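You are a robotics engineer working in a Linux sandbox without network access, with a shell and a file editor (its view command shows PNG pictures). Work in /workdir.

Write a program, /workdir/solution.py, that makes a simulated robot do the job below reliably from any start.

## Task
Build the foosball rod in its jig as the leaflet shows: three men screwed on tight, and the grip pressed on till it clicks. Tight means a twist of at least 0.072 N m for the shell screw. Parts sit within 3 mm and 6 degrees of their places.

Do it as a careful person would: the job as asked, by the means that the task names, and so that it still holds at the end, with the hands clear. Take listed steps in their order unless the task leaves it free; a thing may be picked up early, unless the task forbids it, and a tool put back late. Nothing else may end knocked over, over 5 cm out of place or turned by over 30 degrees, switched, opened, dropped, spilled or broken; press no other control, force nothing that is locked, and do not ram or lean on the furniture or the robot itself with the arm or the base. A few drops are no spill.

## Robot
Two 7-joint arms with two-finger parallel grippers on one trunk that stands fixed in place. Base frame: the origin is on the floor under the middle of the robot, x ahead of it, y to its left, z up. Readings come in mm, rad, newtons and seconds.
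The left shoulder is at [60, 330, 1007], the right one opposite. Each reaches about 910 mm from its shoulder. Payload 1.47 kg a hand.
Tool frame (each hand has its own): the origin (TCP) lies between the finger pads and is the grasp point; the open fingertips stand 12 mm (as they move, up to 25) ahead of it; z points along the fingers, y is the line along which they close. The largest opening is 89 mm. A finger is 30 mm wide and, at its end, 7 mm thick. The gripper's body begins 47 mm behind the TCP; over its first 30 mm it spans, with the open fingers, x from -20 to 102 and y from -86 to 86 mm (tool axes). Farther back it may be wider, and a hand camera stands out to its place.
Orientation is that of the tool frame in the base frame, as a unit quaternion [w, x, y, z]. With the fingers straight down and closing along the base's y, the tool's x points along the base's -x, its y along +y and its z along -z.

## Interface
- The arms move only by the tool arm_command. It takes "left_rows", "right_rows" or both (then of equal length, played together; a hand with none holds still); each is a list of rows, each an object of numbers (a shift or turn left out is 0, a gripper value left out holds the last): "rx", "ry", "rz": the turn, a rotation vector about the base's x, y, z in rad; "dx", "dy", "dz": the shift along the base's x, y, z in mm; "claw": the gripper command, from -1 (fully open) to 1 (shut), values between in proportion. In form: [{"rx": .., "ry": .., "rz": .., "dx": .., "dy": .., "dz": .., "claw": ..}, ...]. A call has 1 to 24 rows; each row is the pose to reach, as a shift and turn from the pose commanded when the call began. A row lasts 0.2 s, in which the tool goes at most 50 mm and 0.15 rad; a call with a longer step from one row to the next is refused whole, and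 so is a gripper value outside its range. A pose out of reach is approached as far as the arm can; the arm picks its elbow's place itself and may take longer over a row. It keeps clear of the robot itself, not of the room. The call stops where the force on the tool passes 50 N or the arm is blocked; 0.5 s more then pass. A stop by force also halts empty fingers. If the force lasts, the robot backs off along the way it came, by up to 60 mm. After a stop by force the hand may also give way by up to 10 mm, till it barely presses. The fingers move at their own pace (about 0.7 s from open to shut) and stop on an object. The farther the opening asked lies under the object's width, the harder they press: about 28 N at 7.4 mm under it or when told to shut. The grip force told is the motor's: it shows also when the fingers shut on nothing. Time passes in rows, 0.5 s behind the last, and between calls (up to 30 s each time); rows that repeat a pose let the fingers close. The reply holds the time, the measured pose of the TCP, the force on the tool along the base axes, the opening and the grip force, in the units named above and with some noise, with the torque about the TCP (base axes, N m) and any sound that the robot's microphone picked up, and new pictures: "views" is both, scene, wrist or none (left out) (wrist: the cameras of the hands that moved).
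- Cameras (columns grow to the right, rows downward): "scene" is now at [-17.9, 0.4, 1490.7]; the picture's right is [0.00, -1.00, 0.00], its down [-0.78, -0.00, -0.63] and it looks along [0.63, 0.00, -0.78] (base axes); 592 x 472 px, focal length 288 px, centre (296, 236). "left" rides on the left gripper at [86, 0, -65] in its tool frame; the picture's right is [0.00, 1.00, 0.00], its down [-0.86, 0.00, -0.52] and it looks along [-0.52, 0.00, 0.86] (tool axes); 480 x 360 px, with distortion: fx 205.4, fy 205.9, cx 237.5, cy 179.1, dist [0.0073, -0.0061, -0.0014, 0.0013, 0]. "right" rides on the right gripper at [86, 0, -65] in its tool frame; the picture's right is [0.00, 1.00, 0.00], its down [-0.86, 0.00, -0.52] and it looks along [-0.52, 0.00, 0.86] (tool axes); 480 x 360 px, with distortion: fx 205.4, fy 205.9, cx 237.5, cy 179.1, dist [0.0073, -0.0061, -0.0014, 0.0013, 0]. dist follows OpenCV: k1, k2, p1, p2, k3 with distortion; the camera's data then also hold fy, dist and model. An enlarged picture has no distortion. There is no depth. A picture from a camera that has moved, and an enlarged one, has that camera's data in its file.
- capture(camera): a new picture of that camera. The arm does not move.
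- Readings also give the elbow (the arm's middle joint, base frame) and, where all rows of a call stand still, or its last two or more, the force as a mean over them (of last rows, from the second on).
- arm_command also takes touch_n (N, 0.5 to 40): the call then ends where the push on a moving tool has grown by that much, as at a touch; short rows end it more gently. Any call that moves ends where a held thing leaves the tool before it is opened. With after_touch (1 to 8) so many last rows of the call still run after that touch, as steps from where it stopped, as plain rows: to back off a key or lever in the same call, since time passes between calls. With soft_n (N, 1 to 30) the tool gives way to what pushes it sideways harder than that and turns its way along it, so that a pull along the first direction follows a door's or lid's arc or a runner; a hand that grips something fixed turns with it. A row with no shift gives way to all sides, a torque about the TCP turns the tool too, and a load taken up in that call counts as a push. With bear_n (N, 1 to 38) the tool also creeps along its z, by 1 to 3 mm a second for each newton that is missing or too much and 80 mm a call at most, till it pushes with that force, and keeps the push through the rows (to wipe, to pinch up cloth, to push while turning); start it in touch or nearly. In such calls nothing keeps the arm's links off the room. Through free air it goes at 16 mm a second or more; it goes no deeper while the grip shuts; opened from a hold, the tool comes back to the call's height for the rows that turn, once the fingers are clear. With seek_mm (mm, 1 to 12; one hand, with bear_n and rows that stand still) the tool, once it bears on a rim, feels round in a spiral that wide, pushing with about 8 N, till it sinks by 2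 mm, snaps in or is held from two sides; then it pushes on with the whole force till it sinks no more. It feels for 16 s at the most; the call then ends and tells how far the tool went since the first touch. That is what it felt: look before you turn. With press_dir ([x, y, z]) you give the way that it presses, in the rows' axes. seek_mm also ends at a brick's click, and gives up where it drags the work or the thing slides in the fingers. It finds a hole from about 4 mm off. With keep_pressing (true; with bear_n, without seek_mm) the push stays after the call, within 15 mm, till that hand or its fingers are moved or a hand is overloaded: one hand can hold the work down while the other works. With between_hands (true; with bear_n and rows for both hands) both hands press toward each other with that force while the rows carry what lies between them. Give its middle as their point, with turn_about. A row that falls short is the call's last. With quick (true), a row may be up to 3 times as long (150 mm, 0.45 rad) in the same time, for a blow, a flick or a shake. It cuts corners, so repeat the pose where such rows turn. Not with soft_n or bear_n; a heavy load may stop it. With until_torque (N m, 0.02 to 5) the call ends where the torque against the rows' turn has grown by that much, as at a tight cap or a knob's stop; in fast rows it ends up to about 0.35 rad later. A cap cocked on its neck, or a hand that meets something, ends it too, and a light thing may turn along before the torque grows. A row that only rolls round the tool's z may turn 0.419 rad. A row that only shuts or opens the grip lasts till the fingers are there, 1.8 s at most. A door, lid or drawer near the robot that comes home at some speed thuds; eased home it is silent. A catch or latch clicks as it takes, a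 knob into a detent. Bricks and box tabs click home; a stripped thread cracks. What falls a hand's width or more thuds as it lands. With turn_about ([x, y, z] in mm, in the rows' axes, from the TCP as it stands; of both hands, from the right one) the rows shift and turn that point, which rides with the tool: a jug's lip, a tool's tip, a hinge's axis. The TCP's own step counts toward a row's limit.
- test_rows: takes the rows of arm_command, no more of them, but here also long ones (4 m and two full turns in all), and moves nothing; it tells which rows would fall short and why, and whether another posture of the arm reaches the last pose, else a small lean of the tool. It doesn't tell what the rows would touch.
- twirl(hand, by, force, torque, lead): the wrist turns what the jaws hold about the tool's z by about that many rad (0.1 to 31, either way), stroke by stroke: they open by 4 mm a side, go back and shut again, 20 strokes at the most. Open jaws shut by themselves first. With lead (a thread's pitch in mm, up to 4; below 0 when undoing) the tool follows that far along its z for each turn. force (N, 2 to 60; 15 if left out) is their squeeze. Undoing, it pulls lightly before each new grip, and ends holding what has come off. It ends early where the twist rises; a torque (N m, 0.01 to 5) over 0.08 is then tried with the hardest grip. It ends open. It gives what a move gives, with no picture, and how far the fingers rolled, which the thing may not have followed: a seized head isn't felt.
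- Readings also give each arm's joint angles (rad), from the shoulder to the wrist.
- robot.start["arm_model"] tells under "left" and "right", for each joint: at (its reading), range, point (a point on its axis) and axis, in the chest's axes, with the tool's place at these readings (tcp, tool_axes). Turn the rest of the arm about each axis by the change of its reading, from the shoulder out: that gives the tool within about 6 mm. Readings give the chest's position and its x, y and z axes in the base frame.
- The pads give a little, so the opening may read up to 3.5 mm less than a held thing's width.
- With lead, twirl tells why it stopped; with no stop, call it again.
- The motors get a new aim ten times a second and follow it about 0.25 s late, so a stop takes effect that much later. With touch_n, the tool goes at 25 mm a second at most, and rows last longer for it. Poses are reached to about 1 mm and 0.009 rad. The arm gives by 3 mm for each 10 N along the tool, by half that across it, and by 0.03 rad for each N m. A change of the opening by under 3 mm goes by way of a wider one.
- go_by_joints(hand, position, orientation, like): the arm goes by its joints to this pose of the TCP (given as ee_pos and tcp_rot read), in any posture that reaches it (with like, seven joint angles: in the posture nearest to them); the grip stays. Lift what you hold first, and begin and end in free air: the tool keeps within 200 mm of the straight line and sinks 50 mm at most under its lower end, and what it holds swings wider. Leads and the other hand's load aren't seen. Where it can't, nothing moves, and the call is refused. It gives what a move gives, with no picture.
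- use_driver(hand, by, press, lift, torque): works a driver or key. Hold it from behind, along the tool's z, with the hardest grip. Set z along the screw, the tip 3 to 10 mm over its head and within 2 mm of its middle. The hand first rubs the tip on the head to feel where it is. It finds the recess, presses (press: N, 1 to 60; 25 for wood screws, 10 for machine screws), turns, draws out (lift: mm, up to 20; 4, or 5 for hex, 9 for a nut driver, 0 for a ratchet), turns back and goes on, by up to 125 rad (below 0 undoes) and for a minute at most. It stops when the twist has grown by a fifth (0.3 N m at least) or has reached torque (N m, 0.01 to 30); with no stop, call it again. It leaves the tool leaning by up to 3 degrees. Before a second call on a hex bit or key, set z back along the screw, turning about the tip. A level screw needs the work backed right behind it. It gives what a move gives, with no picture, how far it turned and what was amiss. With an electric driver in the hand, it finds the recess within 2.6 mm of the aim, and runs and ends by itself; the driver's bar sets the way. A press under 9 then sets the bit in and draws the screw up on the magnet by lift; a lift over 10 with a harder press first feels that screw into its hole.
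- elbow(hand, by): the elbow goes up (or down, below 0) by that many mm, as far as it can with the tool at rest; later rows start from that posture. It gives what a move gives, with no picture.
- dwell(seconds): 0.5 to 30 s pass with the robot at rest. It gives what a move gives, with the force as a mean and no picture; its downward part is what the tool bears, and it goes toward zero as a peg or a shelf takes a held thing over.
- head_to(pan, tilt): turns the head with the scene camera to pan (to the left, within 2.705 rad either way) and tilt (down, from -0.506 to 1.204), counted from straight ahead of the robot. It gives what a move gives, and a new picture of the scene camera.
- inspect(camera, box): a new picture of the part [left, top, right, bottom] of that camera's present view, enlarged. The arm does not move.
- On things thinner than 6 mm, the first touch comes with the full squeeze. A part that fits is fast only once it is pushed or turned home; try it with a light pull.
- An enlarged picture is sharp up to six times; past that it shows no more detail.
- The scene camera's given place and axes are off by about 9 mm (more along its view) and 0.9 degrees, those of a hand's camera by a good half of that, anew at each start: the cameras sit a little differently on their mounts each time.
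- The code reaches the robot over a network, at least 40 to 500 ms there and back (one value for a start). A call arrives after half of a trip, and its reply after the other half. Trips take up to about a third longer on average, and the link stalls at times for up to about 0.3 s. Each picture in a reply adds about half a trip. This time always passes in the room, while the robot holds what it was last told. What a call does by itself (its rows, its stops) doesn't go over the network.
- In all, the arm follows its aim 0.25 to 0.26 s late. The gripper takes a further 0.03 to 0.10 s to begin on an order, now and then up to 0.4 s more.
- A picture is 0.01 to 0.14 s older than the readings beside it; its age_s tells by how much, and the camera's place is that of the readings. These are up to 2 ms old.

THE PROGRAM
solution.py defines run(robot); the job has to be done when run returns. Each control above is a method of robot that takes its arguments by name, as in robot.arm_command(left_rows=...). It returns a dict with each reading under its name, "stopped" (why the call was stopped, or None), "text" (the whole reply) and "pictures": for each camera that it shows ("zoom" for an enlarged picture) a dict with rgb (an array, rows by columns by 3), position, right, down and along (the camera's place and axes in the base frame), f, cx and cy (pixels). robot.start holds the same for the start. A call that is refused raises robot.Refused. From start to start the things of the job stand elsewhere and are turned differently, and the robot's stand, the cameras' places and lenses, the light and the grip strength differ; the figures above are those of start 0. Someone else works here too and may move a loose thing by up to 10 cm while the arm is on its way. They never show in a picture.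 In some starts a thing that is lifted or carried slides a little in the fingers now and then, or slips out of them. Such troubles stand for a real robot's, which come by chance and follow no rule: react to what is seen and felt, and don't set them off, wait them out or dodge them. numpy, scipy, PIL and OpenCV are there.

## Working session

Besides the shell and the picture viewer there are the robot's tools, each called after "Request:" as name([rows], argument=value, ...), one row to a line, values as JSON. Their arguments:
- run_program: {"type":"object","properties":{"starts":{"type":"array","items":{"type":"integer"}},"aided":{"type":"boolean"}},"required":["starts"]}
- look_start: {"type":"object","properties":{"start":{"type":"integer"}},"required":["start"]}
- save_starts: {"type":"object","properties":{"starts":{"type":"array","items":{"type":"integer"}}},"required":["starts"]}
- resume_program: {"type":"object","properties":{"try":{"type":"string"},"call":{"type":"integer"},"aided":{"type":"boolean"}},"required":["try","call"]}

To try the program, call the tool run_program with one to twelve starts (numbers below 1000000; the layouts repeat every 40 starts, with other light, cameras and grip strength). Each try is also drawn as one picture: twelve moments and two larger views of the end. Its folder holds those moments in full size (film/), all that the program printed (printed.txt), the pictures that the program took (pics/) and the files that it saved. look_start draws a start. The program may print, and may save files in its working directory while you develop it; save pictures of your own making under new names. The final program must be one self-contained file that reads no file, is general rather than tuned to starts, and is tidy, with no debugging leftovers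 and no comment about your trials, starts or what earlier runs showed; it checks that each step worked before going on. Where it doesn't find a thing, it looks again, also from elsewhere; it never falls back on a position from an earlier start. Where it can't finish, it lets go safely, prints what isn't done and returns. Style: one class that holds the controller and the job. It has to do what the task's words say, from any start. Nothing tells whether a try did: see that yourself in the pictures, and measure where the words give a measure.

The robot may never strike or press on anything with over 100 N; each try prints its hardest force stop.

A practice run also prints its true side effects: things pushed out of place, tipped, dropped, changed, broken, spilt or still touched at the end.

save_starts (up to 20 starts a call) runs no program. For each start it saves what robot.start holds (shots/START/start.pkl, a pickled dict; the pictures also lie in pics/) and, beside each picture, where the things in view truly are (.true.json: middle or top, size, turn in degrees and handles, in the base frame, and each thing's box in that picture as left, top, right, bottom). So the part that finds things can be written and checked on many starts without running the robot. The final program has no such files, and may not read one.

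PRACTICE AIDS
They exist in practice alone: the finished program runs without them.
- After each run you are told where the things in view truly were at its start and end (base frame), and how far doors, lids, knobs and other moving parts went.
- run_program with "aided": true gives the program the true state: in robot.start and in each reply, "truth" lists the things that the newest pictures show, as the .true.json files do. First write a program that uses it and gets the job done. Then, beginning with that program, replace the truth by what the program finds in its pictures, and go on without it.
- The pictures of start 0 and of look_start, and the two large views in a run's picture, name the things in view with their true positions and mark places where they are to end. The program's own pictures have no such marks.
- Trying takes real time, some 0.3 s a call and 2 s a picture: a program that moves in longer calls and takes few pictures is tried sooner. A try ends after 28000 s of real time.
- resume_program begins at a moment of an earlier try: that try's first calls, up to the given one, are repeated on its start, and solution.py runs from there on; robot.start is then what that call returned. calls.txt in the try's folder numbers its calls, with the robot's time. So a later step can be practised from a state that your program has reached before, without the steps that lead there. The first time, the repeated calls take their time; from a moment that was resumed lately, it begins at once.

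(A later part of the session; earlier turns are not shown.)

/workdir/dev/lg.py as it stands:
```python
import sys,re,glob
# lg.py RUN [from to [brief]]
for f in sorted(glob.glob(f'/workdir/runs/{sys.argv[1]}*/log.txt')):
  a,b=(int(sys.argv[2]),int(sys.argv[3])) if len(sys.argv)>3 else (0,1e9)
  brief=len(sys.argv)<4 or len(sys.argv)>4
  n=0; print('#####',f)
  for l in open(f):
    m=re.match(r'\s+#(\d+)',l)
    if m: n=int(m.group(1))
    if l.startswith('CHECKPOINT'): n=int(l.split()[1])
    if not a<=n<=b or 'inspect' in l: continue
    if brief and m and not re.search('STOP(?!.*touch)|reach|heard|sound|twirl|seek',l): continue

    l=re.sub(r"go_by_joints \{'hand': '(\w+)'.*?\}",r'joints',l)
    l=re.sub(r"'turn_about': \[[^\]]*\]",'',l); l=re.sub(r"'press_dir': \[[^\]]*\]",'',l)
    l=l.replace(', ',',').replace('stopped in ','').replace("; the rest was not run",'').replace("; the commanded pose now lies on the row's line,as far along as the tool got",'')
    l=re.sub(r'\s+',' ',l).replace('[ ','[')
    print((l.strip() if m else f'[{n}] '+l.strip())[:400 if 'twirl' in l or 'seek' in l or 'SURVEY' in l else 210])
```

```bash
cd /workdir; for s in 1 3 5 6 9; do python3 dev/lg.py 031_start$s 0 1100 b | sed -n '/#####/p;/running down the middle/,$p' | grep -v "FIT front\|PICK\|SURVEY\|FIT screw\|FIT shank\|SLID\|seek_mm" | sed -E "s/twirl \{'hand': '(.)[a-z]*','by': ([0-9.]+)[^}]*\}.*g[0-9.]+ /twirl \1 \2 /; s/ in jig.*//; s/CHECKPOINT [0-9]+ //; s/the twist at the wrist rose to the torque asked for/ROSE/; s/fingers rolled//" | awk '/TWIST/{printf "%s ", $3; next}{print}' | cut -c1-170 | awk '/==/{print ""}{printf "%s | ", $0}' | sed -E 's/\[[0-9]+\] (FIT|HEIGHT)/\1/g; s/moved //g'; echo; done
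```

```text
##### /workdir/runs/031_start1/log.txt | 
[313] == running down the middle screw (real 582 s) | HEIGHT 1.07 | #321 t516 twirl r 18.8 : 18.797 | strokes: 7 | #329 t589 twirl r 18.8 : 18.675 | strokes: 7 | #335 t648 twirl r 9.0 STOP:ROSE : 7.627 | strokes: 5 | HEIGHT 3.05 | 
[340] == tightening the middle screw (real 1037 s) | FIT driver 0.89 [-1.91 -4.28 -0.36] [0 -1 -34] | FIT driver 0.88 [-0.3 0.07 -2.13] [0 -4 4] | FIT blade 0.97 [-0. -0.02 -0.04] [0 4 -5] | #360 t688 rx4 [669.9,-143.4,959.3] F[0.3,0.1,-1.0] T[-0.01,-0.01,-0.02] w33.1 g27.3 right hand out of reach,approached as far as the arm can: row 3 (row 3: the arm is str | #363 t691 rx2 [669.5,-142.0,955.2] F[-0.7,0.0,-0.1] T[-0.03,0.02,0.0] w33.1 g27.9 right hand out of reach,approached as far as the arm can: row 1 (row 1: the arm is stret | [369] SET tip-head [0.18 0.57 -0.64] [([674.0,-130.0,775.0],-23.0)] | #370 t699 {'bear_n': 10,,'keep_pressing': True,} rx8 [671.3,-142.3,950.5] F[-0.4,0.9,0.6] T[0.0,0.0,0.0] w33.1 g27.9 q[-0.05,1.37,-0.21,0.48,-1.61,-1.49,1.31] right hand  | -0.008 -0.079 0.132 [379] SWEPT tip-head [2.62 1.41 -1.63] [([674.0,-130.0,775.0],-28.0)] | 
[390] == inserting the left screw (real 1195 s) | 
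[416] == running down the left screw (real 1247 s) | HEIGHT 1.15 | #425 t839 twirl l 18.8 : 18.797 | strokes: 7 | #433 t912 twirl l 18.8 : 18.675 | strokes: 7 | #439 t962 twirl l 9.0 STOP:ROSE : 3.054 | strokes: 5 | HEIGHT 2.99 | 
[444] == tightening the left screw (real 1580 s) | FIT driver 0.93 [-0.09 0.49 -0.39] [0 -1 -2] | FIT driver 0.87 [-0.21 -0.11 -1.86] [0 0 0] | FIT blade 0.94 [-0. -0.04 -0. ] [0 1 -4] | [469] SET tip-head [-0.27 0.23 -0.83] [([674.0,60.0,775.0],66.0)] | 0.038 0.028 0.079 0.181 [486] SWEPT tip-head [3.36 1.19 -1.85] [([674.0,60.0,775.0],47.0)] | 
[496] == inserting the right screw (real 1673 s) | 
[526] == running down the right screw (real 1719 s) | HEIGHT 0.95 | #535 t1161 twirl r 18.8 : 18.797 | strokes: 7 | #542 t1245 twirl r 18.8 STOP:it turns too hard,or the strokes slip,at about 0.09 N m : 18.099 | strokes: 8 | HEIGHT 2.83 | 
[548] == tightening the right screw (real 1965 s) | FIT driver 0.88 [-1.62 -1.43 -0.41] [0 -2 10] | FIT driver 0.90 [-0.42 -0.73 -1.71] [0 3 -6] | FIT blade 0.97 [-0. 0.02 -0.01] [0 2 0] | [575] SET tip-head [-1.66 -0.35 1.35] [([674.0,-321.0,775.0],-9.0)] | 0.039 -0.01 0.05 -0.094 0.027 0.098 0.095 0.18 [600] SWEPT tip-head [1.5 -0.73 -1.93] [([674.0,-320.0,775.0],-43.0)] | 
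[613] == the grip (real 2138 s) | FIT grip 0.77 [-0.51 -0.72 0. ] [0 2 7] | FIT grip 0.86 [-0.46 0.13 0.9 ] [0 15 -5] | [634] TROUBLE the grip: the grip does not go onto the rod | FIT grip 0.83 [-0.62 -0.69 0.22] [0 1 -1] | FIT grip 0.88 [-0.23 0.23 0.96] [0 19 1] | [668] TROUBLE the grip: the grip does not go onto the rod | FIT grip 0.62 [-0.53 -0.42 0.04] [0 2 -1] | FIT grip 0.87 [-0.55 0.43 1.27] [0 15 -3] | [714] TROUBLE the grip: the grip has not clicked home | [716] TROUBLE Not done: the grip | 
##### /workdir/runs/031_start3/log.txt | 
[298] == running down the middle screw (real 484 s) | HEIGHT 0.12 | #306 t469 twirl l 18.8 : 18.797 | strokes: 7 | #312 t538 twirl l 18.8 : 18.797 | strokes: 7 | #318 t551 twirl l 9.0 STOP:the jaws are shut,and hold nothing : 0.0 | strokes: 0 | #319 t552 lx4 [524.6,71.0,812.3] F[-0.1,0.0,0.4] T[-0.03,0.01,0.01] w0.0 g21.0 STOP:row 1 (left hand): the held thing left the tool; the commanded pose is now the measure | HEIGHT 3.1 | 
[323] == tightening the middle screw (real 751 s) | FIT driver 0.82 [-1.32 -0.87 -0.66] [0 -1 10] | FIT driver 0.79 [0.45 0.08 -0.89] [0 4 10] | FIT blade 0.93 [-0. -0.03 0.02] [0 -4 -3] | [345] SET tip-head [0.84 0.2 -2.41] [([524.0,70.0,775.0],-47.0)] | 0.069 0.082 0.127 0.17 [371] SWEPT tip-head [2.15 -2.66 -2.83] [([524.0,70.0,775.0],-99.0)] | 
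[386] == inserting the left screw (real 945 s) | 
[408] == running down the left screw (real 986 s) | HEIGHT 0.28 | #417 t746 twirl l 18.8 : 18.797 | strokes: 8 | #422 t813 twirl l 18.8 : 13.963 | strokes: 7 | #427 t852 twirl l 9.0 : 9.006 | strokes: 4 | HEIGHT 2.9 | #435 t907 twirl l 9.0 STOP:ROSE : 4.014 | strokes: 5 | HEIGHT 2.96 | 
[440] == tightening the left screw (real 1415 s) | FIT driver 0.92 [-0.13 1.18 -0.45] [0 -2 -8] | FIT driver 0.77 [0.27 0.66 -0.81] [0 -4 12] | FIT blade 0.79 [-0. -0.1 -0.03] [0 5 -9] | [466] SET tip-head [-0.9 0.13 0.17] [([524.0,260.0,775.0],86.0)] | 0.015 0.008 0.043 0.02 0.029 0.166 [480] SWEPT tip-head [1.59 -0.3 -3.03] [([524.0,260.0,775.0],62.0)] | 
[490] == inserting the right screw (real 1517 s) | 
[508] == running down the right screw (real 1533 s) | HEIGHT 0.21 | #519 t1088 twirl r 18.8 : 18.797 | strokes: 7 | #525 t1164 twirl r 18.8 STOP:it turns too hard,or the strokes slip,at about 0.03 N m : 18.012 | strokes: 8 | HEIGHT 3.19 | 
[530] == tightening the right screw (real 1706 s) | FIT driver 0.91 [-0.97 -0.58 -0.45] [0 -2 0] | FIT driver 0.79 [0.03 -0.36 -0.28] [0 1 2] | FIT blade 0.93 [-0. 0.02 -0.02] [0 3 -1] | #548 t1203 lx9 [511.3,-120.8,964.0] F[0.5,0.3,-0.7] T[0.01,-0.05,-0.01] w33.4 g26.1 q[1.17,1.34,0.07,0.49,1.76,-1.47,-1.34] left hand out of reach,approached as far as th | #551 t1206 lx2 [511.7,-122.0,958.2] F[0.3,0.9,-1.2] T[-0.02,0.02,0.0] w33.4 g26.1 left hand out of reach,approached as far as the arm can: row 1 (row 1: the arm is stretc | #554 t1210 {'touch_n': 3} lx15 [511.8,-123.0,953.4] F[-0.5,0.3,-0.6] T[0.02,0.0,0.02] w33.4 g25.7 q[1.16,1.4,0.15,0.41,1.67,-1.48,-1.35] left hand out of reach,approached | [555] SET tip-head [0.33 1.46 0.9 ] [([524.0,-120.0,775.0],-88.0)] | #556 t1211 {'bear_n': 10,,'keep_pressing':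 True,} lx8 [511.4,-122.7,950.6] F[-0.8,0.5,7.8] T[0.17,0.2,0.05] w33.4 g25.3 q[1.19,1.62,0.16,-0.05,1.67,-1.44,-1.6] left hand  | 0.042 #557 t1212 {'bear_n': 10,,'keep_pressing': True,} lx8 [512.0,-123.8,950.4] F[-0.7,1.9,8.8] T[0.34,0.13,0.07] w33.4 g25.9 q[1.19,1.62,0.16,-0.05,1.67,-1.43,-1.61] le | 0.045 #558 t1213 {'bear_n': 10,,'keep_pressing': True,} lx8 [512.9,-124.3,950.5] F[-1.7,3.2,10.1] T[0.46,0.19,0.03] w33.4 g26.1 q[1.19,1.63,0.16,-0.07,1.67,-1.43,-1.62] l | -0.012 #559 t1214 {'bear_n': 10,,'keep_pressing': True,} lx8 [513.0,-125.3,950.5] F[-1.3,4.3,11.1] T[0.59,0.14,0.06] w33.4 g26.1 q[1.2,1.63,0.16,-0.07,1.67,-1.42,-1.62] l | 0.006 #560 t1214 {'bear_n': 10,,'keep_pressing': True,} lx8 [513.5,-126.3,950.3] F[-0.6,2.8,9.9] T[0.65,0.06,0.07] w33.4 g25.8 q[1.19,1.62,0.16,-0.05,1.67,-1.42,-1.62] le | 0.037 #561 t1215 {'bear_n': 10,,'keep_pressing': True,} lx8 [514.8,-127.5,950.4] F[-1.5,4.4,9.0] T[0.75,0.13,0.07] w33.4 g25.9 q[1.19,1.62,0.16,-0.04,1.67,-1.42,-1.62] le | 0.019 #562 t1216 {'bear_n': 10,,'keep_pressing': True,} lx8 [515.9,-129.0,950.2] F[-1.5,4.8,8.5] T[0.86,0.03,0.03] w33.4 g25.7 q[1.19,1.62,0.16,-0.04,1.66,-1.41,-1.62] le | -0.022 #563 t1217 {'bear_n': 10,,'keep_pressing': True,} lx8 [515.7,-129.1,950.2] F[0.7,5.1,8.1] T[0.85,-0.26,0.04] w33.4 g26.1 q[1.19,1.63,0.16,-0.05,1.66,-1.41,-1.63] l | 0.004 #564 t1218 {'bear_n': 10,,'keep_pressing': True,} lx8 [516.6,-130.7,950.1] F[0.8,5.8,8.6] T[1.03,-0.22,0.02] w34.0 g25.4 q[1.19,1.63,0.16,-0.05,1.66,-1.4,-1.63] lef | -0.014 #565 t1218 {'bear_n': 10,,'keep_pressing': True,} lx8 [517.6,-132.6,950.0] F[-0.6,5.4,7.3] T[1.04,-0.05,0.01] w34.0 g25.6 q[1.19,1.62,0.16,-0.03,1.66,-1.4,-1.63] l | -0.032 #566 t1220 {'bear_n': 10,,'keep_pressing': True,} lx8 [518.5,-133.3,949.5] F[1.4,5.7,7.2] T[1.02,-0.2,0.01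] w34.0 g25.6 q[1.19,1.62,0.16,-0.04,1.66,-1.39,-1.64] le | -0.003 #567 t1220 {'bear_n': 10,,'keep_pressing': True,} lx8 [517.5,-133.9,949.3] F[0.7,6.4,7.7] T[1.11,-0.21,0.02] w34.1 g25.8 q[1.2,1.63,0.16,-0.06,1.66,-1.39,-1.64] le | -0.012 #568 t1221 {'bear_n': 10,,'keep_pressing': True,} lx8 [518.6,-135.7,949.3] F[0.1,6.7,9.5] T[1.06,-0.12,0.02] w34.1 g26.3 q[1.19,1.62,0.16,-0.04,1.66,-1.38,-1.63] l | -0.014 #569 t1222 {'bear_n': 10,,'keep_pressing': True,} lx8 [519.5,-136.1,949.1] F[1.0,6.2,7.4] T[1.13,-0.1,0.05] w34.1 g26.0 q[1.19,1.63,0.16,-0.06,1.66,-1.38,-1.65] le | 0.038 #570 t1223 {'bear_n': 10,,'keep_pressing': True,} lx8 [519.6,-138.7,948.7] F[1.4,6.5,7.1] T[1.18,-0.12,0.02] w34.8 g26.3 q[1.19,1.62,0.16,-0.03,1.66,-1.37,-1.64] le | 0.017 #571 t1223 {'bear_n': 10,,'keep_pressing': True,} lx8 [521.2,-139.4,948.6] F[1.1,6.1,7.5] T[1.21,-0.1,-0.01] w34.8 g26.4 q[1.19,1.62,0.16,-0.03,1.66,-1.37,-1.64] le | -0.006 #572 t1224 {'bear_n': 10,,'keep_pressing': True,} lx8 [520.4,-141.4,948.4] F[0.7,6.5,8.3] T[1.11,-0.02,-0.02] w34.8 g26.1 q[1.19,1.62,0.16,-0.03,1.66,-1.36,-1.64]  | -0.028 #573 t1225 {'bear_n': 10,,'keep_pressing': True,} lx8 [521.9,-141.8,948.1] F[1.5,6.7,7.4] T[1.21,-0.2,-0.05] w35.2 g25.9 q[1.19,1.63,0.16,-0.04,1.66,-1.35,-1.65] l | -0.031 #574 t1226 {'bear_n': 10,,'keep_pressing': True,} lx8 [522.6,-143.0,947.7] F[1.9,7.3,8.9] T[1.3,-0.19,-0.01] w35.2 g25.9 q[1.19,1.62,0.16,-0.04,1.66,-1.35,-1.65] l | 0.023 #575 t1227 {'bear_n': 10,,'keep_pressing': True,} lx8 [522.2,-144.1,947.4] F[1.1,7.5,8.9] T[1.38,-0.33,-0.06] w35.8 g26.1 q[1.2,1.64,0.16,-0.06,1.66,-1.34,-1.66] le | -0.047 #576 t1228 {'bear_n': 10,,'keep_pressing': True,} lx8 [523.1,-145.5,946.8] F[1.4,7.6,7.7] T[1.45,-0.27,-0.03] w35.8 g26.1 q[1.2,1.64,0.16,-0.06,1.66,-1.34,-1.66] l | -0.001 #577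 t1228 {'bear_n': 10,,'keep_pressing': True,} lx8 [523.3,-146.5,946.8] F[2.9,7.8,7.2] T[1.38,-0.3,-0.05] w36.0 g26.0 q[1.2,1.64,0.16,-0.07,1.66,-1.33,-1.66] le | 0.021 #578 t1229 {'bear_n': 10,,'keep_pressing': True,} lx8 [524.1,-148.3,946.4] F[2.8,7.0,8.6] T[1.41,-0.33,-0.06] w36.0 g25.6 q[1.2,1.64,0.17,-0.05,1.66,-1.33,-1.66] le | 0.019 #579 t1230 {'bear_n': 10,,'keep_pressing': True,} lx8 [524.1,-149.6,945.9] F[1.9,7.1,8.8] T[1.45,-0.32,-0.09] w36.7 g26.1 q[1.2,1.63,0.16,-0.04,1.65,-1.33,-1.65] le | -0.033 #580 t1231 {'bear_n': 10,,'keep_pressing': True,} lx8 [524.4,-150.8,945.5] F[2.5,7.4,7.8] T[1.39,-0.3,-0.07] w36.7 g26.4 q[1.2,1.63,0.16,-0.04,1.65,-1.32,-1.65] le | 0.01 #581 t1232 {'bear_n': 10,,'keep_pressing': True,} lx8 [526.2,-152.2,945.0] F[1.5,7.9,7.0] T[1.44,-0.31,-0.1] w36.8 g25.8 q[1.2,1.64,0.17,-0.06,1.66,-1.31,-1.67] left | -0.034 #582 t1232 {'bear_n': 10,,'keep_pressing': True,} lx8 [525.7,-153.9,944.3] F[3.2,7.0,7.9] T[1.32,-0.39,-0.12] w36.8 g26.1 q[1.2,1.64,0.17,-0.07,1.65,-1.3,-1.67] le | -0.0 #583 t1233 {'bear_n': 10,,'keep_pressing': True,} lx8 [526.6,-155.2,943.7] F[2.3,7.0,7.9] T[1.37,-0.41,-0.1] w37.2 g25.7 q[1.2,1.64,0.17,-0.05,1.65,-1.3,-1.66] left  | -0.001 #584 t1234 {'bear_n': 10,,'keep_pressing': True,} lx8 [526.2,-155.8,943.6] F[3.3,7.1,6.5] T[1.48,-0.43,-0.09] w37.2 g25.6 q[1.2,1.65,0.17,-0.07,1.65,-1.3,-1.67] le | 0.043 #585 t1235 {'bear_n': 10,,'keep_pressing': True,} lx8 [527.6,-156.8,943.4] F[2.9,8.0,6.9] T[1.5,-0.46,-0.16] w37.2 g25.5 q[1.2,1.65,0.17,-0.07,1.65,-1.29,-1.68] lef | -0.025 #586 t1236 {'bear_n': 10,,'keep_pressing': True,} lx8 [528.8,-158.6,942.7] F[4.5,8.2,6.6] T[1.51,-0.42,-0.14] w37.6 g26.1 q[1.2,1.64,0.17,-0.04,1.65,-1.28,-1.66] l | 0.031 #588 t1238 {'bear_n': 10,,'keep_pressing': True,} lx8 [528.9,-160.2,941.8] F[3.6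,8.4,8.2] T[1.5,-0.47,-0.18] w37.6 g26.3 q[1.2,1.65,0.14,-0.06,1.68,-1.28,-1.67] lef | 0.005 #589 t1238 {'bear_n': 10,,'keep_pressing': True,} lx8 [528.7,-161.3,941.2] F[3.6,7.8,7.8] T[1.53,-0.48,-0.19] w38.0 g25.8 q[1.2,1.65,0.14,-0.07,1.68,-1.27,-1.68] le | -0.005 #590 t1239 {'bear_n': 10,,'keep_pressing': True,} lx8 [529.3,-162.8,940.6] F[4.1,7.2,6.3] T[1.54,-0.4,-0.19] w38.0 g26.5 q[1.2,1.64,0.14,-0.05,1.68,-1.27,-1.67] le | 0.023 #591 t1240 {'bear_n': 10,,'keep_pressing': True,} lx8 [528.8,-164.5,940.3] F[2.5,8.4,6.9] T[1.55,-0.44,-0.14] w38.2 g25.8 q[1.2,1.65,0.14,-0.06,1.67,-1.26,-1.67] le | 0.011 #592 t1241 {'bear_n': 10,,'keep_pressing': True,} lx8 [529.0,-165.3,939.7] F[1.6,8.5,8.2] T[1.56,-0.39,-0.19] w38.2 g25.9 q[1.2,1.65,0.15,-0.07,1.68,-1.25,-1.68] le | -0.075 #593 t1242 {'bear_n': 10,,'keep_pressing': True,} lx8 [529.8,-166.0,939.6] F[2.5,7.8,8.2] T[1.61,-0.33,-0.18] w39.0 g26.2 q[1.2,1.64,0.15,-0.06,1.68,-1.25,-1.68] l | -0.02 #594 t1242 {'bear_n': 10,,'keep_pressing': True,} lx8 [529.3,-168.8,938.7] F[2.1,9.3,8.5] T[1.75,-0.29,-0.19] w39.0 g26.0 q[1.2,1.64,0.14,-0.04,1.67,-1.25,-1.68] le | -0.038 #595 t1243 {'bear_n': 10,,'keep_pressing': True,} lx8 [530.5,-170.2,938.0] F[2.4,10.0,7.1] T[1.73,-0.33,-0.16] w39.5 g25.9 q[1.19,1.64,0.09,-0.04,1.74,-1.24,-1.69] | 0.025 #596 t1244 {'bear_n': 10,,'keep_pressing': True,} lx8 [530.9,-170.8,937.6] F[2.0,9.6,8.1] T[1.79,-0.31,-0.18] w39.5 g26.0 q[1.19,1.63,0.09,-0.03,1.74,-1.24,-1.68] l | -0.012 #597 t1245 {'bear_n': 10,,'keep_pressing': True,} lx8 [530.4,-172.2,937.3] F[2.7,10.4,7.0] T[1.82,-0.31,-0.15] w39.5 g25.8 q[1.2,1.65,0.09,-0.06,1.74,-1.23,-1.7] l | 0.047 #600 t1248 {'bear_n': 10,,'keep_pressing': True,} lx8 [530.3,-173.6,936.7] F[3.6,9.0,7.2] T[1.71,-0.33,-0.15] w40.1 g25.7 q[1.2,1.65,0.09,-0.07,1.74,-1.23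,-1.7] lef | 0.036 #602 t1250 {'bear_n': 10,,'keep_pressing': True,} lx8 [530.9,-174.8,935.8] F[1.7,9.1,9.6] T[1.79,-0.24,-0.12] w40.1 g25.6 q[1.19,1.64,0.03,-0.04,1.8,-1.22,-1.69] le | 0.036 #603 t1250 {'bear_n': 10,,'keep_pressing': True,} lx8 [531.2,-177.0,935.2] F[1.5,10.6,8.0] T[1.9,-0.17,-0.12] w40.4 g26.1 q[1.19,1.64,0.03,-0.03,1.8,-1.22,-1.69] le | 0.042 #604 t1251 {'bear_n': 10,,'keep_pressing': True,} lx8 [531.6,-177.5,935.0] F[1.4,10.2,6.8] T[1.88,-0.21,-0.15] w40.4 g26.2 q[1.19,1.64,0.03,-0.04,1.8,-1.21,-1.7] le | 0.008 #605 t1252 {'bear_n': 10,,'keep_pressing': True,} lx8 [531.1,-178.9,934.0] F[1.0,12.0,6.3] T[1.89,-0.13,-0.13] w40.6 g26.1 q[1.19,1.65,0.03,-0.06,1.8,-1.21,-1.7] le | 0.014 #606 t1253 {'bear_n': 10,,'keep_pressing': True,} lx8 [531.4,-180.2,933.0] F[1.0,9.6,7.4] T[1.96,-0.12,-0.18] w41.1 g25.9 q[1.19,1.64,0.03,-0.04,1.8,-1.2,-1.7] left | -0.049 #607 t1254 {'bear_n': 10,,'keep_pressing': True,} lx8 [532.3,-181.1,932.8] F[1.2,10.7,7.1] T[2.0,-0.13,-0.16] w41.1 g26.2 q[1.19,1.64,0.04,-0.04,1.8,-1.2,-1.7] lef | 0.002 #608 t1254 {'bear_n': 10,,'keep_pressing': True,} lx8 [531.7,-183.1,931.8] F[1.0,10.3,6.3] T[1.97,-0.09,-0.08] w41.5 g25.6 q[1.19,1.64,0.04,-0.04,1.8,-1.19,-1.7] le | 0.03 #610 t1256 {'bear_n': 10,,'keep_pressing': True,} lx8 [532.2,-185.4,930.2] F[0.5,9.8,9.2] T[1.99,-0.04,-0.14] w42.5 g25.6 q[1.19,1.64,-0.08,-0.04,1.91,-1.18,-1.7] le | -0.027 #611 t1257 {'bear_n': 10,,'keep_pressing': True,} lx8 [532.3,-186.3,929.7] F[1.1,10.9,7.4] T[2.02,-0.11,-0.17] w42.5 g26.6 q[1.19,1.64,-0.08,-0.02,1.91,-1.18,-1.7] | -0.006 #612 t1258 {'bear_n': 10,,'keep_pressing': True,} lx8 [531.1,-187.5,929.3] F[0.7,12.4,7.2] T[2.09,-0.09,-0.14] w42.6 g25.9 q[1.19,1.66,-0.07,-0.06,1.91,-1.18,-1.71 | -0.004 #613 t1259 {'bear_n': 10,,'keep_pressing': True,} lx8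 [531.7,-188.8,928.5] F[0.7,11.4,7.2] T[2.09,-0.02,-0.14] w43.0 g26.0 q[1.19,1.65,-0.08,-0.04,1.91,-1.17,-1.7] | -0.004 #614 t1260 {'bear_n': 10,,'keep_pressing': True,} lx8 [532.6,-189.4,927.8] F[0.9,11.7,7.4] T[2.14,-0.06,-0.14] w43.0 g25.8 q[1.18,1.65,-0.13,-0.04,1.98,-1.17,-1.72 | 0.023 #615 t1261 {'bear_n': 10,,'keep_pressing': True,} lx8 [532.9,-190.5,927.1] F[0.1,12.2,6.5] T[2.17,-0.02,-0.13] w43.9 g25.6 q[1.18,1.65,-0.13,-0.05,1.98,-1.16,-1.72] | -0.014 #616 t1261 {'bear_n': 10,,'keep_pressing': True,} lx8 [532.9,-193.0,925.7] F[0.0,12.2,6.8] T[2.19,-0.05,-0.14] w44.2 g25.2 q[1.19,1.64,-0.13,-0.03,1.98,-1.15,-1.72 | -0.031 #617 t1262 {'bear_n': 10,,'keep_pressing': True,} lx8 [532.7,-193.8,925.3] F[-0.4,12.4,6.5] T[2.24,0.08,-0.11] w44.4 g25.8 q[1.19,1.65,-0.13,-0.04,1.97,-1.15,-1.72 | -0.031 #618 t1263 {'bear_n': 10,,'keep_pressing': True,} lx8 [532.9,-194.6,924.4] F[0.3,13.2,5.7] T[2.26,0.01,-0.14] w44.8 g26.4 q[1.18,1.65,-0.19,-0.04,2.04,-1.14,-1.72] | 0.0 #619 t1264 {'bear_n': 10,,'keep_pressing': True,} lx8 [533.6,-196.8,923.2] F[0.4,14.2,6.4] T[2.31,0.1,-0.12] w45.1 g26.0 q[1.18,1.64,-0.19,-0.02,2.04,-1.14,-1.72] lef | 0.048 #620 t1264 {'bear_n': 10,,'keep_pressing': True,} lx8 [532.6,-197.3,923.1] F[-0.7,13.9,5.4] T[2.31,0.07,-0.09] w45.1 g25.6 q[1.18,1.65,-0.19,-0.04,2.04,-1.14,-1.72] | -0.024 #621 t1265 {'bear_n': 10,,'keep_pressing': True,} lx8 [533.3,-198.6,922.4] F[1.0,13.3,7.0] T[2.32,0.04,-0.09] w45.7 g26.0 q[1.18,1.65,-0.26,-0.04,2.1,-1.13,-1.73]  | 0.049 #623 t1267 {'bear_n': 10,,'keep_pressing': True,} lx8 [532.6,-201.2,920.6] F[-0.3,12.7,7.9] T[2.39,0.1,-0.11] w46.5 g25.9 q[1.18,1.65,-0.32,-0.03,2.16,-1.12,-1.73]  | -0.024 #624 t1268 {'bear_n': 10,,'keep_pressing': True,} lx8 [533.1,-202.0,920.1] F[0.4,12.7,7.7] T[2.42,0.08,-0.08] w46.8 g25.7 q[1.18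,1.65,-0.31,-0.03,2.16,-1.12,-1.74] | 0.052 #628 t1272 {'bear_n': 10,,'keep_pressing': True,} lx8 [533.3,-204.0,918.6] F[-0.6,13.0,9.0] T[2.44,0.12,-0.11] w47.3 g26.2 q[1.16,1.64,-0.62,-0.03,2.47,-1.1,-1.74]  | -0.039 #629 t1273 {'bear_n': 10,,'keep_pressing': True,} lx8 [533.7,-205.0,917.9] F[0.0,13.0,8.0] T[2.56,-0.04,-0.14] w47.5 g25.7 q[1.17,1.64,-0.62,-0.02,2.47,-1.1,-1.74] | -0.013 #630 t1274 {'bear_n': 10,,'keep_pressing': True,} lx8 [533.8,-205.9,917.1] F[0.9,13.4,7.5] T[2.63,0.0,-0.11] w47.5 g25.9 q[1.16,1.64,-0.61,-0.03,2.47,-1.09,-1.75]  | 0.029 #632 t1276 {'bear_n': 10,,'keep_pressing': True,} lx8 [533.1,-207.0,916.4] F[-0.3,13.8,8.1] T[2.54,0.1,-0.14] w48.4 g25.9 q[1.16,1.65,-0.68,-0.04,2.53,-1.09,-1.75]  | -0.04 #633 t1276 {'bear_n': 10,,'keep_pressing': True,} lx8 [534.0,-208.3,915.6] F[-0.1,14.8,7.7] T[2.57,0.1,-0.06] w48.9 g25.9 q[1.16,1.64,-0.67,-0.03,2.53,-1.08,-1.75]  | 0.033 #637 t1280 {'bear_n': 10,,'keep_pressing': True,} lx8 [531.4,-216.1,916.4] F[1.8,3.8,8.4] T[1.21,-0.03,-0.1] w48.8 g26.3 q[1.15,1.65,-0.83,-0.05,2.68,-1.07,-1.71] l | 0.05 #639 t1282 {'bear_n': 10,,'keep_pressing': True,} lx8 [531.7,-217.4,915.8] F[0.5,2.3,9.7] T[1.19,0.14,-0.04] w48.8 g25.4 q[1.16,1.64,-0.82,-0.04,2.68,-1.06,-1.72] le | 0.026 #640 t1283 {'bear_n': 10,,'keep_pressing': True,} lx8 [530.7,-219.6,915.6] F[0.1,2.9,9.3] T[1.18,0.06,-0.04] w48.8 g25.8 q[1.16,1.64,-0.83,-0.04,2.68,-1.05,-1.71] l | -0.01 #641 t1284 {'bear_n': 10,,'keep_pressing': True,} lx8 [531.4,-220.9,909.1] F[-0.7,-0.1,-0.1] T[-0.02,0.04,-0.03] w32.1 g26.0 q[1.15,1.66,-0.83,-0.05,2.68,-1.05,-1.6 | -0.101 #642 t1285 {'bear_n': 10,,'keep_pressing': True,} lx8 [532.2,-221.0,906.4] F[0.0,-0.3,0.2] T[-0.02,0.0,0.03] w32.1 g26.0 q[1.15,1.66,-0.88,-0.05,2.73,-1.04,-1.66]  | 0.028 #643 t1286 {'bear_n': 10,,'keep_pressing':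 True,} lx8 [531.6,-222.8,903.3] F[-0.1,-0.1,-0.3] T[0.01,-0.02,-0.02] w32.1 g26.2 q[1.15,1.67,-0.88,-0.06,2.73,-1.03,-1.6 | -0.031 #644 t1286 {'bear_n': 10,,'keep_pressing': True,} lx8 [530.6,-224.6,901.3] F[0.2,-0.8,-1.6] T[-0.01,-0.03,0.0] w32.1 g25.8 q[1.15,1.67,-0.88,-0.06,2.72,-1.03,-1.66 | 0.016 #645 t1287 {'bear_n': 10,,'keep_pressing': True,} lx8 [532.0,-225.9,898.4] F[0.7,0.2,-0.7] T[0.01,-0.03,-0.02] w32.1 g25.9 q[1.15,1.67,-0.94,-0.04,2.78,-1.02,-1.65] | 0.035 #647 t1289 {'bear_n': 10,,'keep_pressing': True,} lx8 [531.7,-226.7,892.6] F[2.4,-0.2,8.1] T[0.08,0.19,0.01] w32.1 g26.2 q[1.13,1.68,-1.03,-0.08,2.86,-1.02,-1.65] l | 0.192 #653 t1296 {'bear_n': 10,,'keep_pressing': True,} lx8 [539.0,-225.2,888.0] F[0.3,-0.1,3.0] T[-0.01,0.16,0.02] w32.1 g25.9 q[1.33,1.58,-1.06,0.34,2.87,-0.89,-1.56] l | [654] SWEPT tip-head [26.97 -107.07 -64.58] [([524.0,-120.0,775.0],-106.0)] | #657 t1301 lx12 [537.9,-220.2,927.9] F[-0.1,1.1,-0.4] T[0.0,0.0,0.0] w32.1 g26.0 q[1.15,1.61,-0.94,-0.02,2.81,-1.03,-1.71] left hand out of reach,approached as far as the | [657] REFUSED go_by_joints it found no way there; nothing | #658 t1302 lx14 [533.5,-214.8,931.0] F[-0.8,-0.3,-1.4] T[0.02,-0.04,0.0] w32.1 g25.9 q[1.13,1.6,-0.89,-0.07,2.84,-1.07,-1.8] left hand out of reach,approached as far as t | #659 t1302 lx14 [533.4,-213.1,932.0] F[0.2,-0.2,-0.9] T[-0.02,-0.02,-0.04] w32.1 g26.1 q[1.13,1.58,-0.88,-0.06,2.85,-1.08,-1.82] left hand out of reach,approached as far  | #660 t1303 lx14 [531.1,-211.6,934.0] F[-0.6,-0.6,-0.7] T[0.01,-0.01,-0.01] w32.1 g26.2 q[1.13,1.57,-0.86,-0.07,2.86,-1.09,-1.86] left hand out of reach,approached as far  | [660] TROUBLE tightening the right screw: a pose is out of reach | #662 t1308 lx18 [431.3,-138.1,876.9] F[0.6,0.1,-0.2] T[-0.03,0.02,-0.06] w32.1 g25.7 q[0.88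,1.3,1.04,0.49,1.78,-1.57,-3.07] left hand out of reach,approached as far as th | #663 t1308 lx6 [425.4,-134.9,872.5] F[-0.1,0.4,-0.5] T[-0.02,-0.03,-0.01] w32.1 g25.8 q[0.8,1.35,1.32,0.59,1.56,-1.65,-3.06] left hand out of reach,approached as far as t | #664 t1310 lx6 [421.1,-130.0,868.4] F[-0.6,-0.6,-0.9] T[-0.05,-0.03,0.0] w32.1 g25.7 q[0.78,1.35,1.33,0.63,1.58,-1.66,-3.08] left hand out of reach,approached as far as t | #665 t1311 lx2 [419.9,-128.9,887.9] F[0.3,-0.8,-0.9] T[-0.03,0.0,-0.01] w32.1 g25.8 left hand out of reach,approached as far as the arm can: row 2 (row 2: joint 6,7 at it | #666 t1311 lx1 [419.4,-127.5,892.9] F[-0.5,0.7,-0.8] T[-0.03,-0.01,-0.01] w32.1 g25.6 left hand out of reach,approached as far as the arm can: row 1 (row 1: joint 6,7 at  | #667 t1312 lx1 [419.0,-126.8,895.5] F[-1.2,0.1,-0.9] T[-0.03,-0.04,0.0] w32.1 g25.8 left hand out of reach,approached as far as the arm can: row 1 (row 1: joint 6,7 at it | [667] TROUBLE tightening the right screw: a pose is out of reach | #668 t1313 lx6 [415.8,-125.4,892.2] F[0.4,-0.5,-1.2] T[-0.06,-0.06,0.03] w32.1 g25.7 q[0.73,1.27,1.29,0.73,1.66,-1.67,-3.06] left hand out of reach,approached as far as t | #669 t1314 lx5 [414.9,-123.7,888.5] F[-1.1,-0.1,-0.9] T[-0.03,0.0,0.02] w32.1 g25.5 left hand out of reach,approached as far as the arm can: row 1 (row 1: joint 6,7 at it | #670 t1314 lx5 [412.3,-121.8,886.5] F[-0.7,-0.8,-1.3] T[-0.03,0.0,0.0] w32.1 g25.5 left hand out of reach,approached as far as the arm can: row 1 (row 1: joint 6,7 at its | #671 t1315 lx1 [411.5,-120.5,895.7] F[-0.3,-0.1,0.9] T[-0.09,0.01,0.02] w32.1 g26.3 left hand out of reach,approached as far as the arm can: row 1 (row 1: joint 6,7 at it | #672 t1316 lx1 [410.8,-120.1,899.1] F[0.3,0.3,-0.1] T[-0.05,0.0,0.01] w32.1 g25.9 left hand out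 of reach,approached as far as the arm can: row 1 (row 1: joint 6,7 at its  | #673 t1317 lx1 [410.3,-120.4,902.9] F[1.3,-0.8,0.5] T[-0.04,0.02,0.03] w32.1 g25.9 left hand out of reach,approached as far as the arm can: row 1 (row 1: joint 6,7 at its | [673] REFUSED go_by_joints it found no way there; nothing | #674 t1318 lx4 [409.7,-118.2,900.7] F[-1.2,-0.3,-0.5] T[-0.08,-0.02,-0.02] w32.1 g26.0 left hand out of reach,approached as far as the arm can: row 1 (row 1: joint 6,7 at | #675 t1319 lx4 [408.3,-118.7,901.0] F[-0.6,0.4,-1.2] T[-0.01,0.02,-0.02] w32.1 g26.5 left hand out of reach,approached as far as the arm can: row 1 (row 1: joint 6,7 at i | #676 t1320 lx4 [406.5,-116.8,900.1] F[1.5,-0.4,-0.1] T[-0.04,-0.02,0.0] w32.1 g26.0 left hand out of reach,approached as far as the arm can: row 1 (row 1: joint 6,7 at it | [676] TROUBLE tightening the right screw: a pose is out of reach | #677 t1320 lx5 [405.5,-115.6,896.3] F[1.0,0.2,-0.4] T[-0.08,0.02,0.02] w32.1 g26.0 left hand out of reach,approached as far as the arm can: row 1 (row 1: joint 6,7 at its | #678 t1321 lx5 [403.8,-114.0,892.2] F[-0.1,1.4,-1.0] T[-0.07,0.0,0.01] w32.1 g26.2 left hand out of reach,approached as far as the arm can: row 1 (row 1: joint 6,7 at its | #679 t1322 lx5 [401.9,-112.9,888.3] F[0.4,0.7,0.3] T[-0.03,0.05,0.02] w32.1 g26.2 left hand out of reach,approached as far as the arm can: row 1 (row 1: joint 6,7 at its  | [679] REFUSED go_by_joints it found no way there; nothing | #680 t1323 lx4 [400.3,-111.6,888.5] F[-0.1,1.0,-0.6] T[-0.04,-0.05,-0.02] w32.1 g25.7 left hand out of reach,approached as far as the arm can: row 1 (row 1: joint 6,7 at  | #681 t1324 lx3 [400.2,-111.7,888.2] F[0.1,0.4,-0.7] T[-0.02,-0.03,0.02] w32.1 g25.5 left hand out of reach,approached as far as the arm can: row 1 (row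 1: joint 6,7 at it | #682 t1324 lx3 [398.7,-110.6,886.7] F[-0.8,0.8,-1.7] T[-0.04,0.0,0.01] w32.1 g25.8 left hand out of reach,approached as far as the arm can: row 1 (row 1: joint 6,7 at its | [682] TROUBLE clearing the hands: a pose is out of reach | [682] TROUBLE Not done: tightening the right screw; the grip | 
< truncated lines 20-41 >
...-0.14] w32.5 g27.6 q[1.03,1.64,-0.86,-0.05,2.75,-1.0,-1.77] l | 0.037 #667 t1132 {'bear_n': 10,,'keep_pressing': True,} lx8 [595.2,-173.1,909.1] F[1.9,2.3,9.3] T[0.64,0.29,-0.21] w32.5 g28.1 q[1.02,1.65,-0.86,-0.07,2.75,-1.0,-1.78] le | 0.015 #668 t1132 {'bear_n': 10,,'keep_pressing': True,} lx8 [595.5,-175.4,908.7] F[0.4,3.0,8.6] T[0.5,0.36,-0.12] w32.5 g27.7 q[1.03,1.64,-0.86,-0.04,2.75,-0.99,-1.77] le | -0.017 #669 t1134 {'bear_n': 10,,'keep_pressing': True,} lx8 [595.0,-177.1,908.8] F[0.5,2.3,9.6] T[0.56,0.37,-0.16] w32.5 g28.1 q[1.03,1.65,-0.86,-0.06,2.74,-0.99,-1.78]  | -0.063 #670 t1135 {'bear_n': 10,,'keep_pressing': True,} lx8 [595.6,-178.3,908.2] F[1.4,1.5,7.6] T[0.48,0.33,-0.13] w32.5 g28.1 q[1.03,1.64,-0.85,-0.05,2.75,-0.98,-1.78]  | 0.039 #671 t1136 {'bear_n': 10,,'keep_pressing': True,} lx8 [595.7,-178.8,908.1] F[1.6,3.1,8.8] T[0.6,0.35,-0.18] w32.5 g27.8 q[1.04,1.64,-0.86,-0.04,2.74,-0.98,-1.78] le | 0.045 #672 t1137 {'bear_n': 10,,'keep_pressing': True,} lx8 [596.1,-180.7,907.6] F[1.0,2.7,9.6] T[0.59,0.4,-0.18] w32.5 g27.8 q[1.03,1.64,-0.85,-0.05,2.75,-0.97,-1.79] le | -0.02 #673 t1138 {'bear_n': 10,,'keep_pressing': True,} lx8 [595.9,-181.1,907.6] F[0.0,2.5,8.2] T[0.58,0.38,-0.13] w32.5 g27.5 q[1.03,1.64,-0.9,-0.06,2.8,-0.97,-1.79] lef | -0.075 #674 t1139 {'bear_n': 10,,'keep_pressing': True,} lx8 [595.4,-183.5,907.2] F[0.9,1.3,6.8] T[0.32,0.26,-0.09] w32.5 g27.3 q[1.02,1.65,-0.9,-0.08,2.8,-0.97,-1.78] le | 0.031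 #675 t1140 {'bear_n': 10,,'keep_pressing': True,} lx8 [596.2,-185.2,906.4] F[2.4,3.3,7.9] T[0.48,0.38,-0.15] w32.5 g28.1 q[1.03,1.64,-0.95,-0.06,2.85,-0.96,-1.79] l | 0.051 #678 t1144 {'bear_n': 10,,'keep_pressing': True,} lx8 [597.2,-186.0,905.9] F[1.3,2.4,8.0] T[0.54,0.36,-0.14] w32.5 g27.5 q[1.04,1.64,-0.95,-0.04,2.85,-0.95,-1.79] l | 0.001 #680 t1146 {'bear_n': 10,,'keep_pressing': True,} lx8 [596.7,-187.9,906.1] F[2.4,2.5,8.0] T[0.44,0.23,-0.12] w32.5 g28.5 q[1.03,1.64,-0.95,-0.05,2.85,-0.95,-1.79] l | 0.093 #686 t1154 {'bear_n': 10,,'keep_pressing': True,} lx6 [596.8,-189.1,905.1] F[1.2,1.6,8.0] T[0.47,0.31,-0.14] w32.5 g28.1 q[1.03,1.64,-0.95,-0.05,2.84,-0.94,-1.79] l | 0.027 #687 t1155 {'bear_n': 10,,'keep_pressing': True,} lx8 [597.0,-190.7,904.9] F[1.3,2.8,9.6] T[0.53,0.37,-0.16] w32.5 g27.7 q[1.02,1.64,-1.01,-0.06,2.92,-0.94,-1.81] l | 0.048 #688 t1156 {'bear_n': 10,,'keep_pressing': True,} lx8 [597.2,-191.3,904.4] F[1.0,2.5,8.8] T[0.57,0.32,-0.18] w32.5 g27.6 q[1.03,1.64,-1.01,-0.05,2.91,-0.93,-1.81] l | -0.011 #689 t1157 {'bear_n': 10,,'keep_pressing': True,} lx8 [597.4,-193.4,903.8] F[1.1,2.1,6.5] T[0.45,0.37,-0.14] w32.5 g27.6 q[1.03,1.64,-1.0,-0.04,2.92,-0.92,-1.8] le | 0.033 #690 t1158 {'bear_n': 10,,'keep_pressing': True,} lx8 [595.6,-195.0,903.6] F[1.5,1.5,8.2] T[0.4,0.27,-0.12] w32.5 g27.9 q[1.02,1.65,-1.0,-0.08,2.91,-0.93,-1.8] left | 0.047 #692 t1160 {'bear_n': 10,,'keep_pressing': True,} lx8 [596.9,-195.7,902.9] F[0.7,2.5,7.2] T[0.47,0.39,-0.16] w32.1 g27.7 q[1.02,1.64,-1.0,-0.06,2.91,-0.92,-1.8] lef | -0.022 #693 t1161 {'bear_n': 10,,'keep_pressing': True,} lx8 [596.7,-197.4,902.2] F[1.7,1.7,8.6] T[0.36,0.21,-0.12] w32.1 g27.9 q[1.02,1.64,-1.06,-0.06,2.96,-0.91,-1.8] l | 0.104 #699 t1169 {'bear_n': 10,,'keep_pressing': True,} lx6 [598.0,-198.8,901.1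] F[2.4,1.6,9.4] T[0.43,0.34,-0.14] w32.1 g28.1 q[1.03,1.64,-1.09,-0.04,2.99,-0.9,-1.8] lef | 0.161 #705 t1177 {'bear_n': 10,,'keep_pressing': True,} lx7 [603.6,-198.1,897.2] F[1.0,-0.5,3.1] T[0.02,0.14,0.01] w32.1 g27.5 q[1.22,1.55,-1.1,0.34,2.97,-0.78,-1.71] lef | [706] SWEPT tip-head [38.58 -113.06 -54.59] [([574.0,-81.0,775.0],14.0)] | 
[715] == inserting the left screw (real 1932 s) | 
[734] == running down the left screw (real 1968 s) | HEIGHT 0.82 | #742 t1304 twirl l 18.8 stops so far: 1 | : 15.9 | strokes: 8 | #749 t1378 twirl l 18.8 stops so far: 1 | : 18.797 | strokes: 7 | #756 t1421 twirl l 9.0 stops so far: 1 | : 9.006 | strokes: 4 | HEIGHT 2.99 | #766 t1441 twirl l 9.0 STOP:the grip shut on nothing stops so far: 1 | : 0.0 | strokes: 0 | HEIGHT 3.14 | 
[771] == tightening the left screw (real 2296 s) | FIT driver 0.79 [7.3 1.6 -0.28] [0 -2 -12] | FIT driver 0.73 [0.6 0.58 0.87] [0 6 2] | FIT blade 0.68 [-0. -0.02 -0.04] [0 7 -1] | [795] SET tip-head [0.89 0.1 -0.84] [([574.0,109.0,775.0],46.0)] | 0.034 0.047 0.071 0.066 0.093 0.109 0.168 [830] SWEPT tip-head [1. -2.4 -1.09] [([574.0,110.0,775.0],-50.0)] | [841] TROUBLE tightening the left screw: the screwdriver sticks in the screw | FIT driver 0.83 [-1.88 -0.43 -0.57] [0 -2 10] | FIT driver 0.78 [0.24 0.25 -0.2 ] [0 4 -1] | FIT blade 0.86 [-0. -0.05 -0.04] [0 7 -4] | [873] SET tip-head [0.69 0.85 -0.97] [([574.0,110.0,775.0],-42.0)] | 0.158 [881] SWEPT tip-head [1.33 0.74 -1.42] [([574.0,110.0,775.0],-50.0)] | 
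[891] == inserting the right screw (real 2581 s) | 
[911] == running down the right screw (real 2603 s) | HEIGHT 0.91 | #922 t1765 twirl r 18.8 stops so far: 1 | : 18.797 | strokes: 7 | #930 t1838 twirl r 18.8 stops so far: 1 | : 18.797 | strokes: 7 | #936 t1851 twirl r 9.0 STOP:the grip shut on nothing stops so far: 1 | : 0.0 | strokes: 0 | HEIGHT 3.1 | 
[941] == tightening the right screw (real 2812 s) | FIT driver 0.89 [-1.3 0.16 -0.46] [0 -1 -1] | FIT driver 0.87 [0.17 0.74 -0.29] [0 3 4] | FIT blade 0.93 [-0. -0.02 -0.02] [0 2 -3] | [964] SET tip-head [1.06 1.11 -0.21] [([573.0,-271.0,775.0],77.0)] | 0.02 0.023 0.074 0.097 0.12 #985 t1933 {'bear_n': 10,,'keep_pressing': True,} lx6 [570.9,-261.1,950.2] F[-1.8,1.2,10.4] T[0.13,0.18,0.16] w33.6 g28.0 q[0.63,1.31,-0.27,0. | 0.162 #991 t1942 {'bear_n': 10,,'keep_pressing': True,} lx7 [570.7,-261.3,950.1] F[0.5,1.3,8.6] T[0.01,0.0,0.0] w32.9 g27.9 q[0.69,1.11,-0.24,1.03,-1.19,-0.85,1.06] left  | [992] SWEPT tip-head [1.02 -3.36 -1.68] [([574.0,-270.0,775.0],26.0)] | 
[1001] == the grip (real 2984 s) | FIT grip 0.87 [1.49 1.78 0.4 ] [0 1 6] | FIT grip 0.93 [-0.2 0.71 0.16] [0 10 -3] | #1021 t1994 rx3 [594.0,-540.0,783.9] F[-1.0,-4.8,-0.6] T[-0.16,0.03,0.13] w31.0 g27.3 heard: snap | stops so far: 1 | [1026] The rod is built. | 
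```

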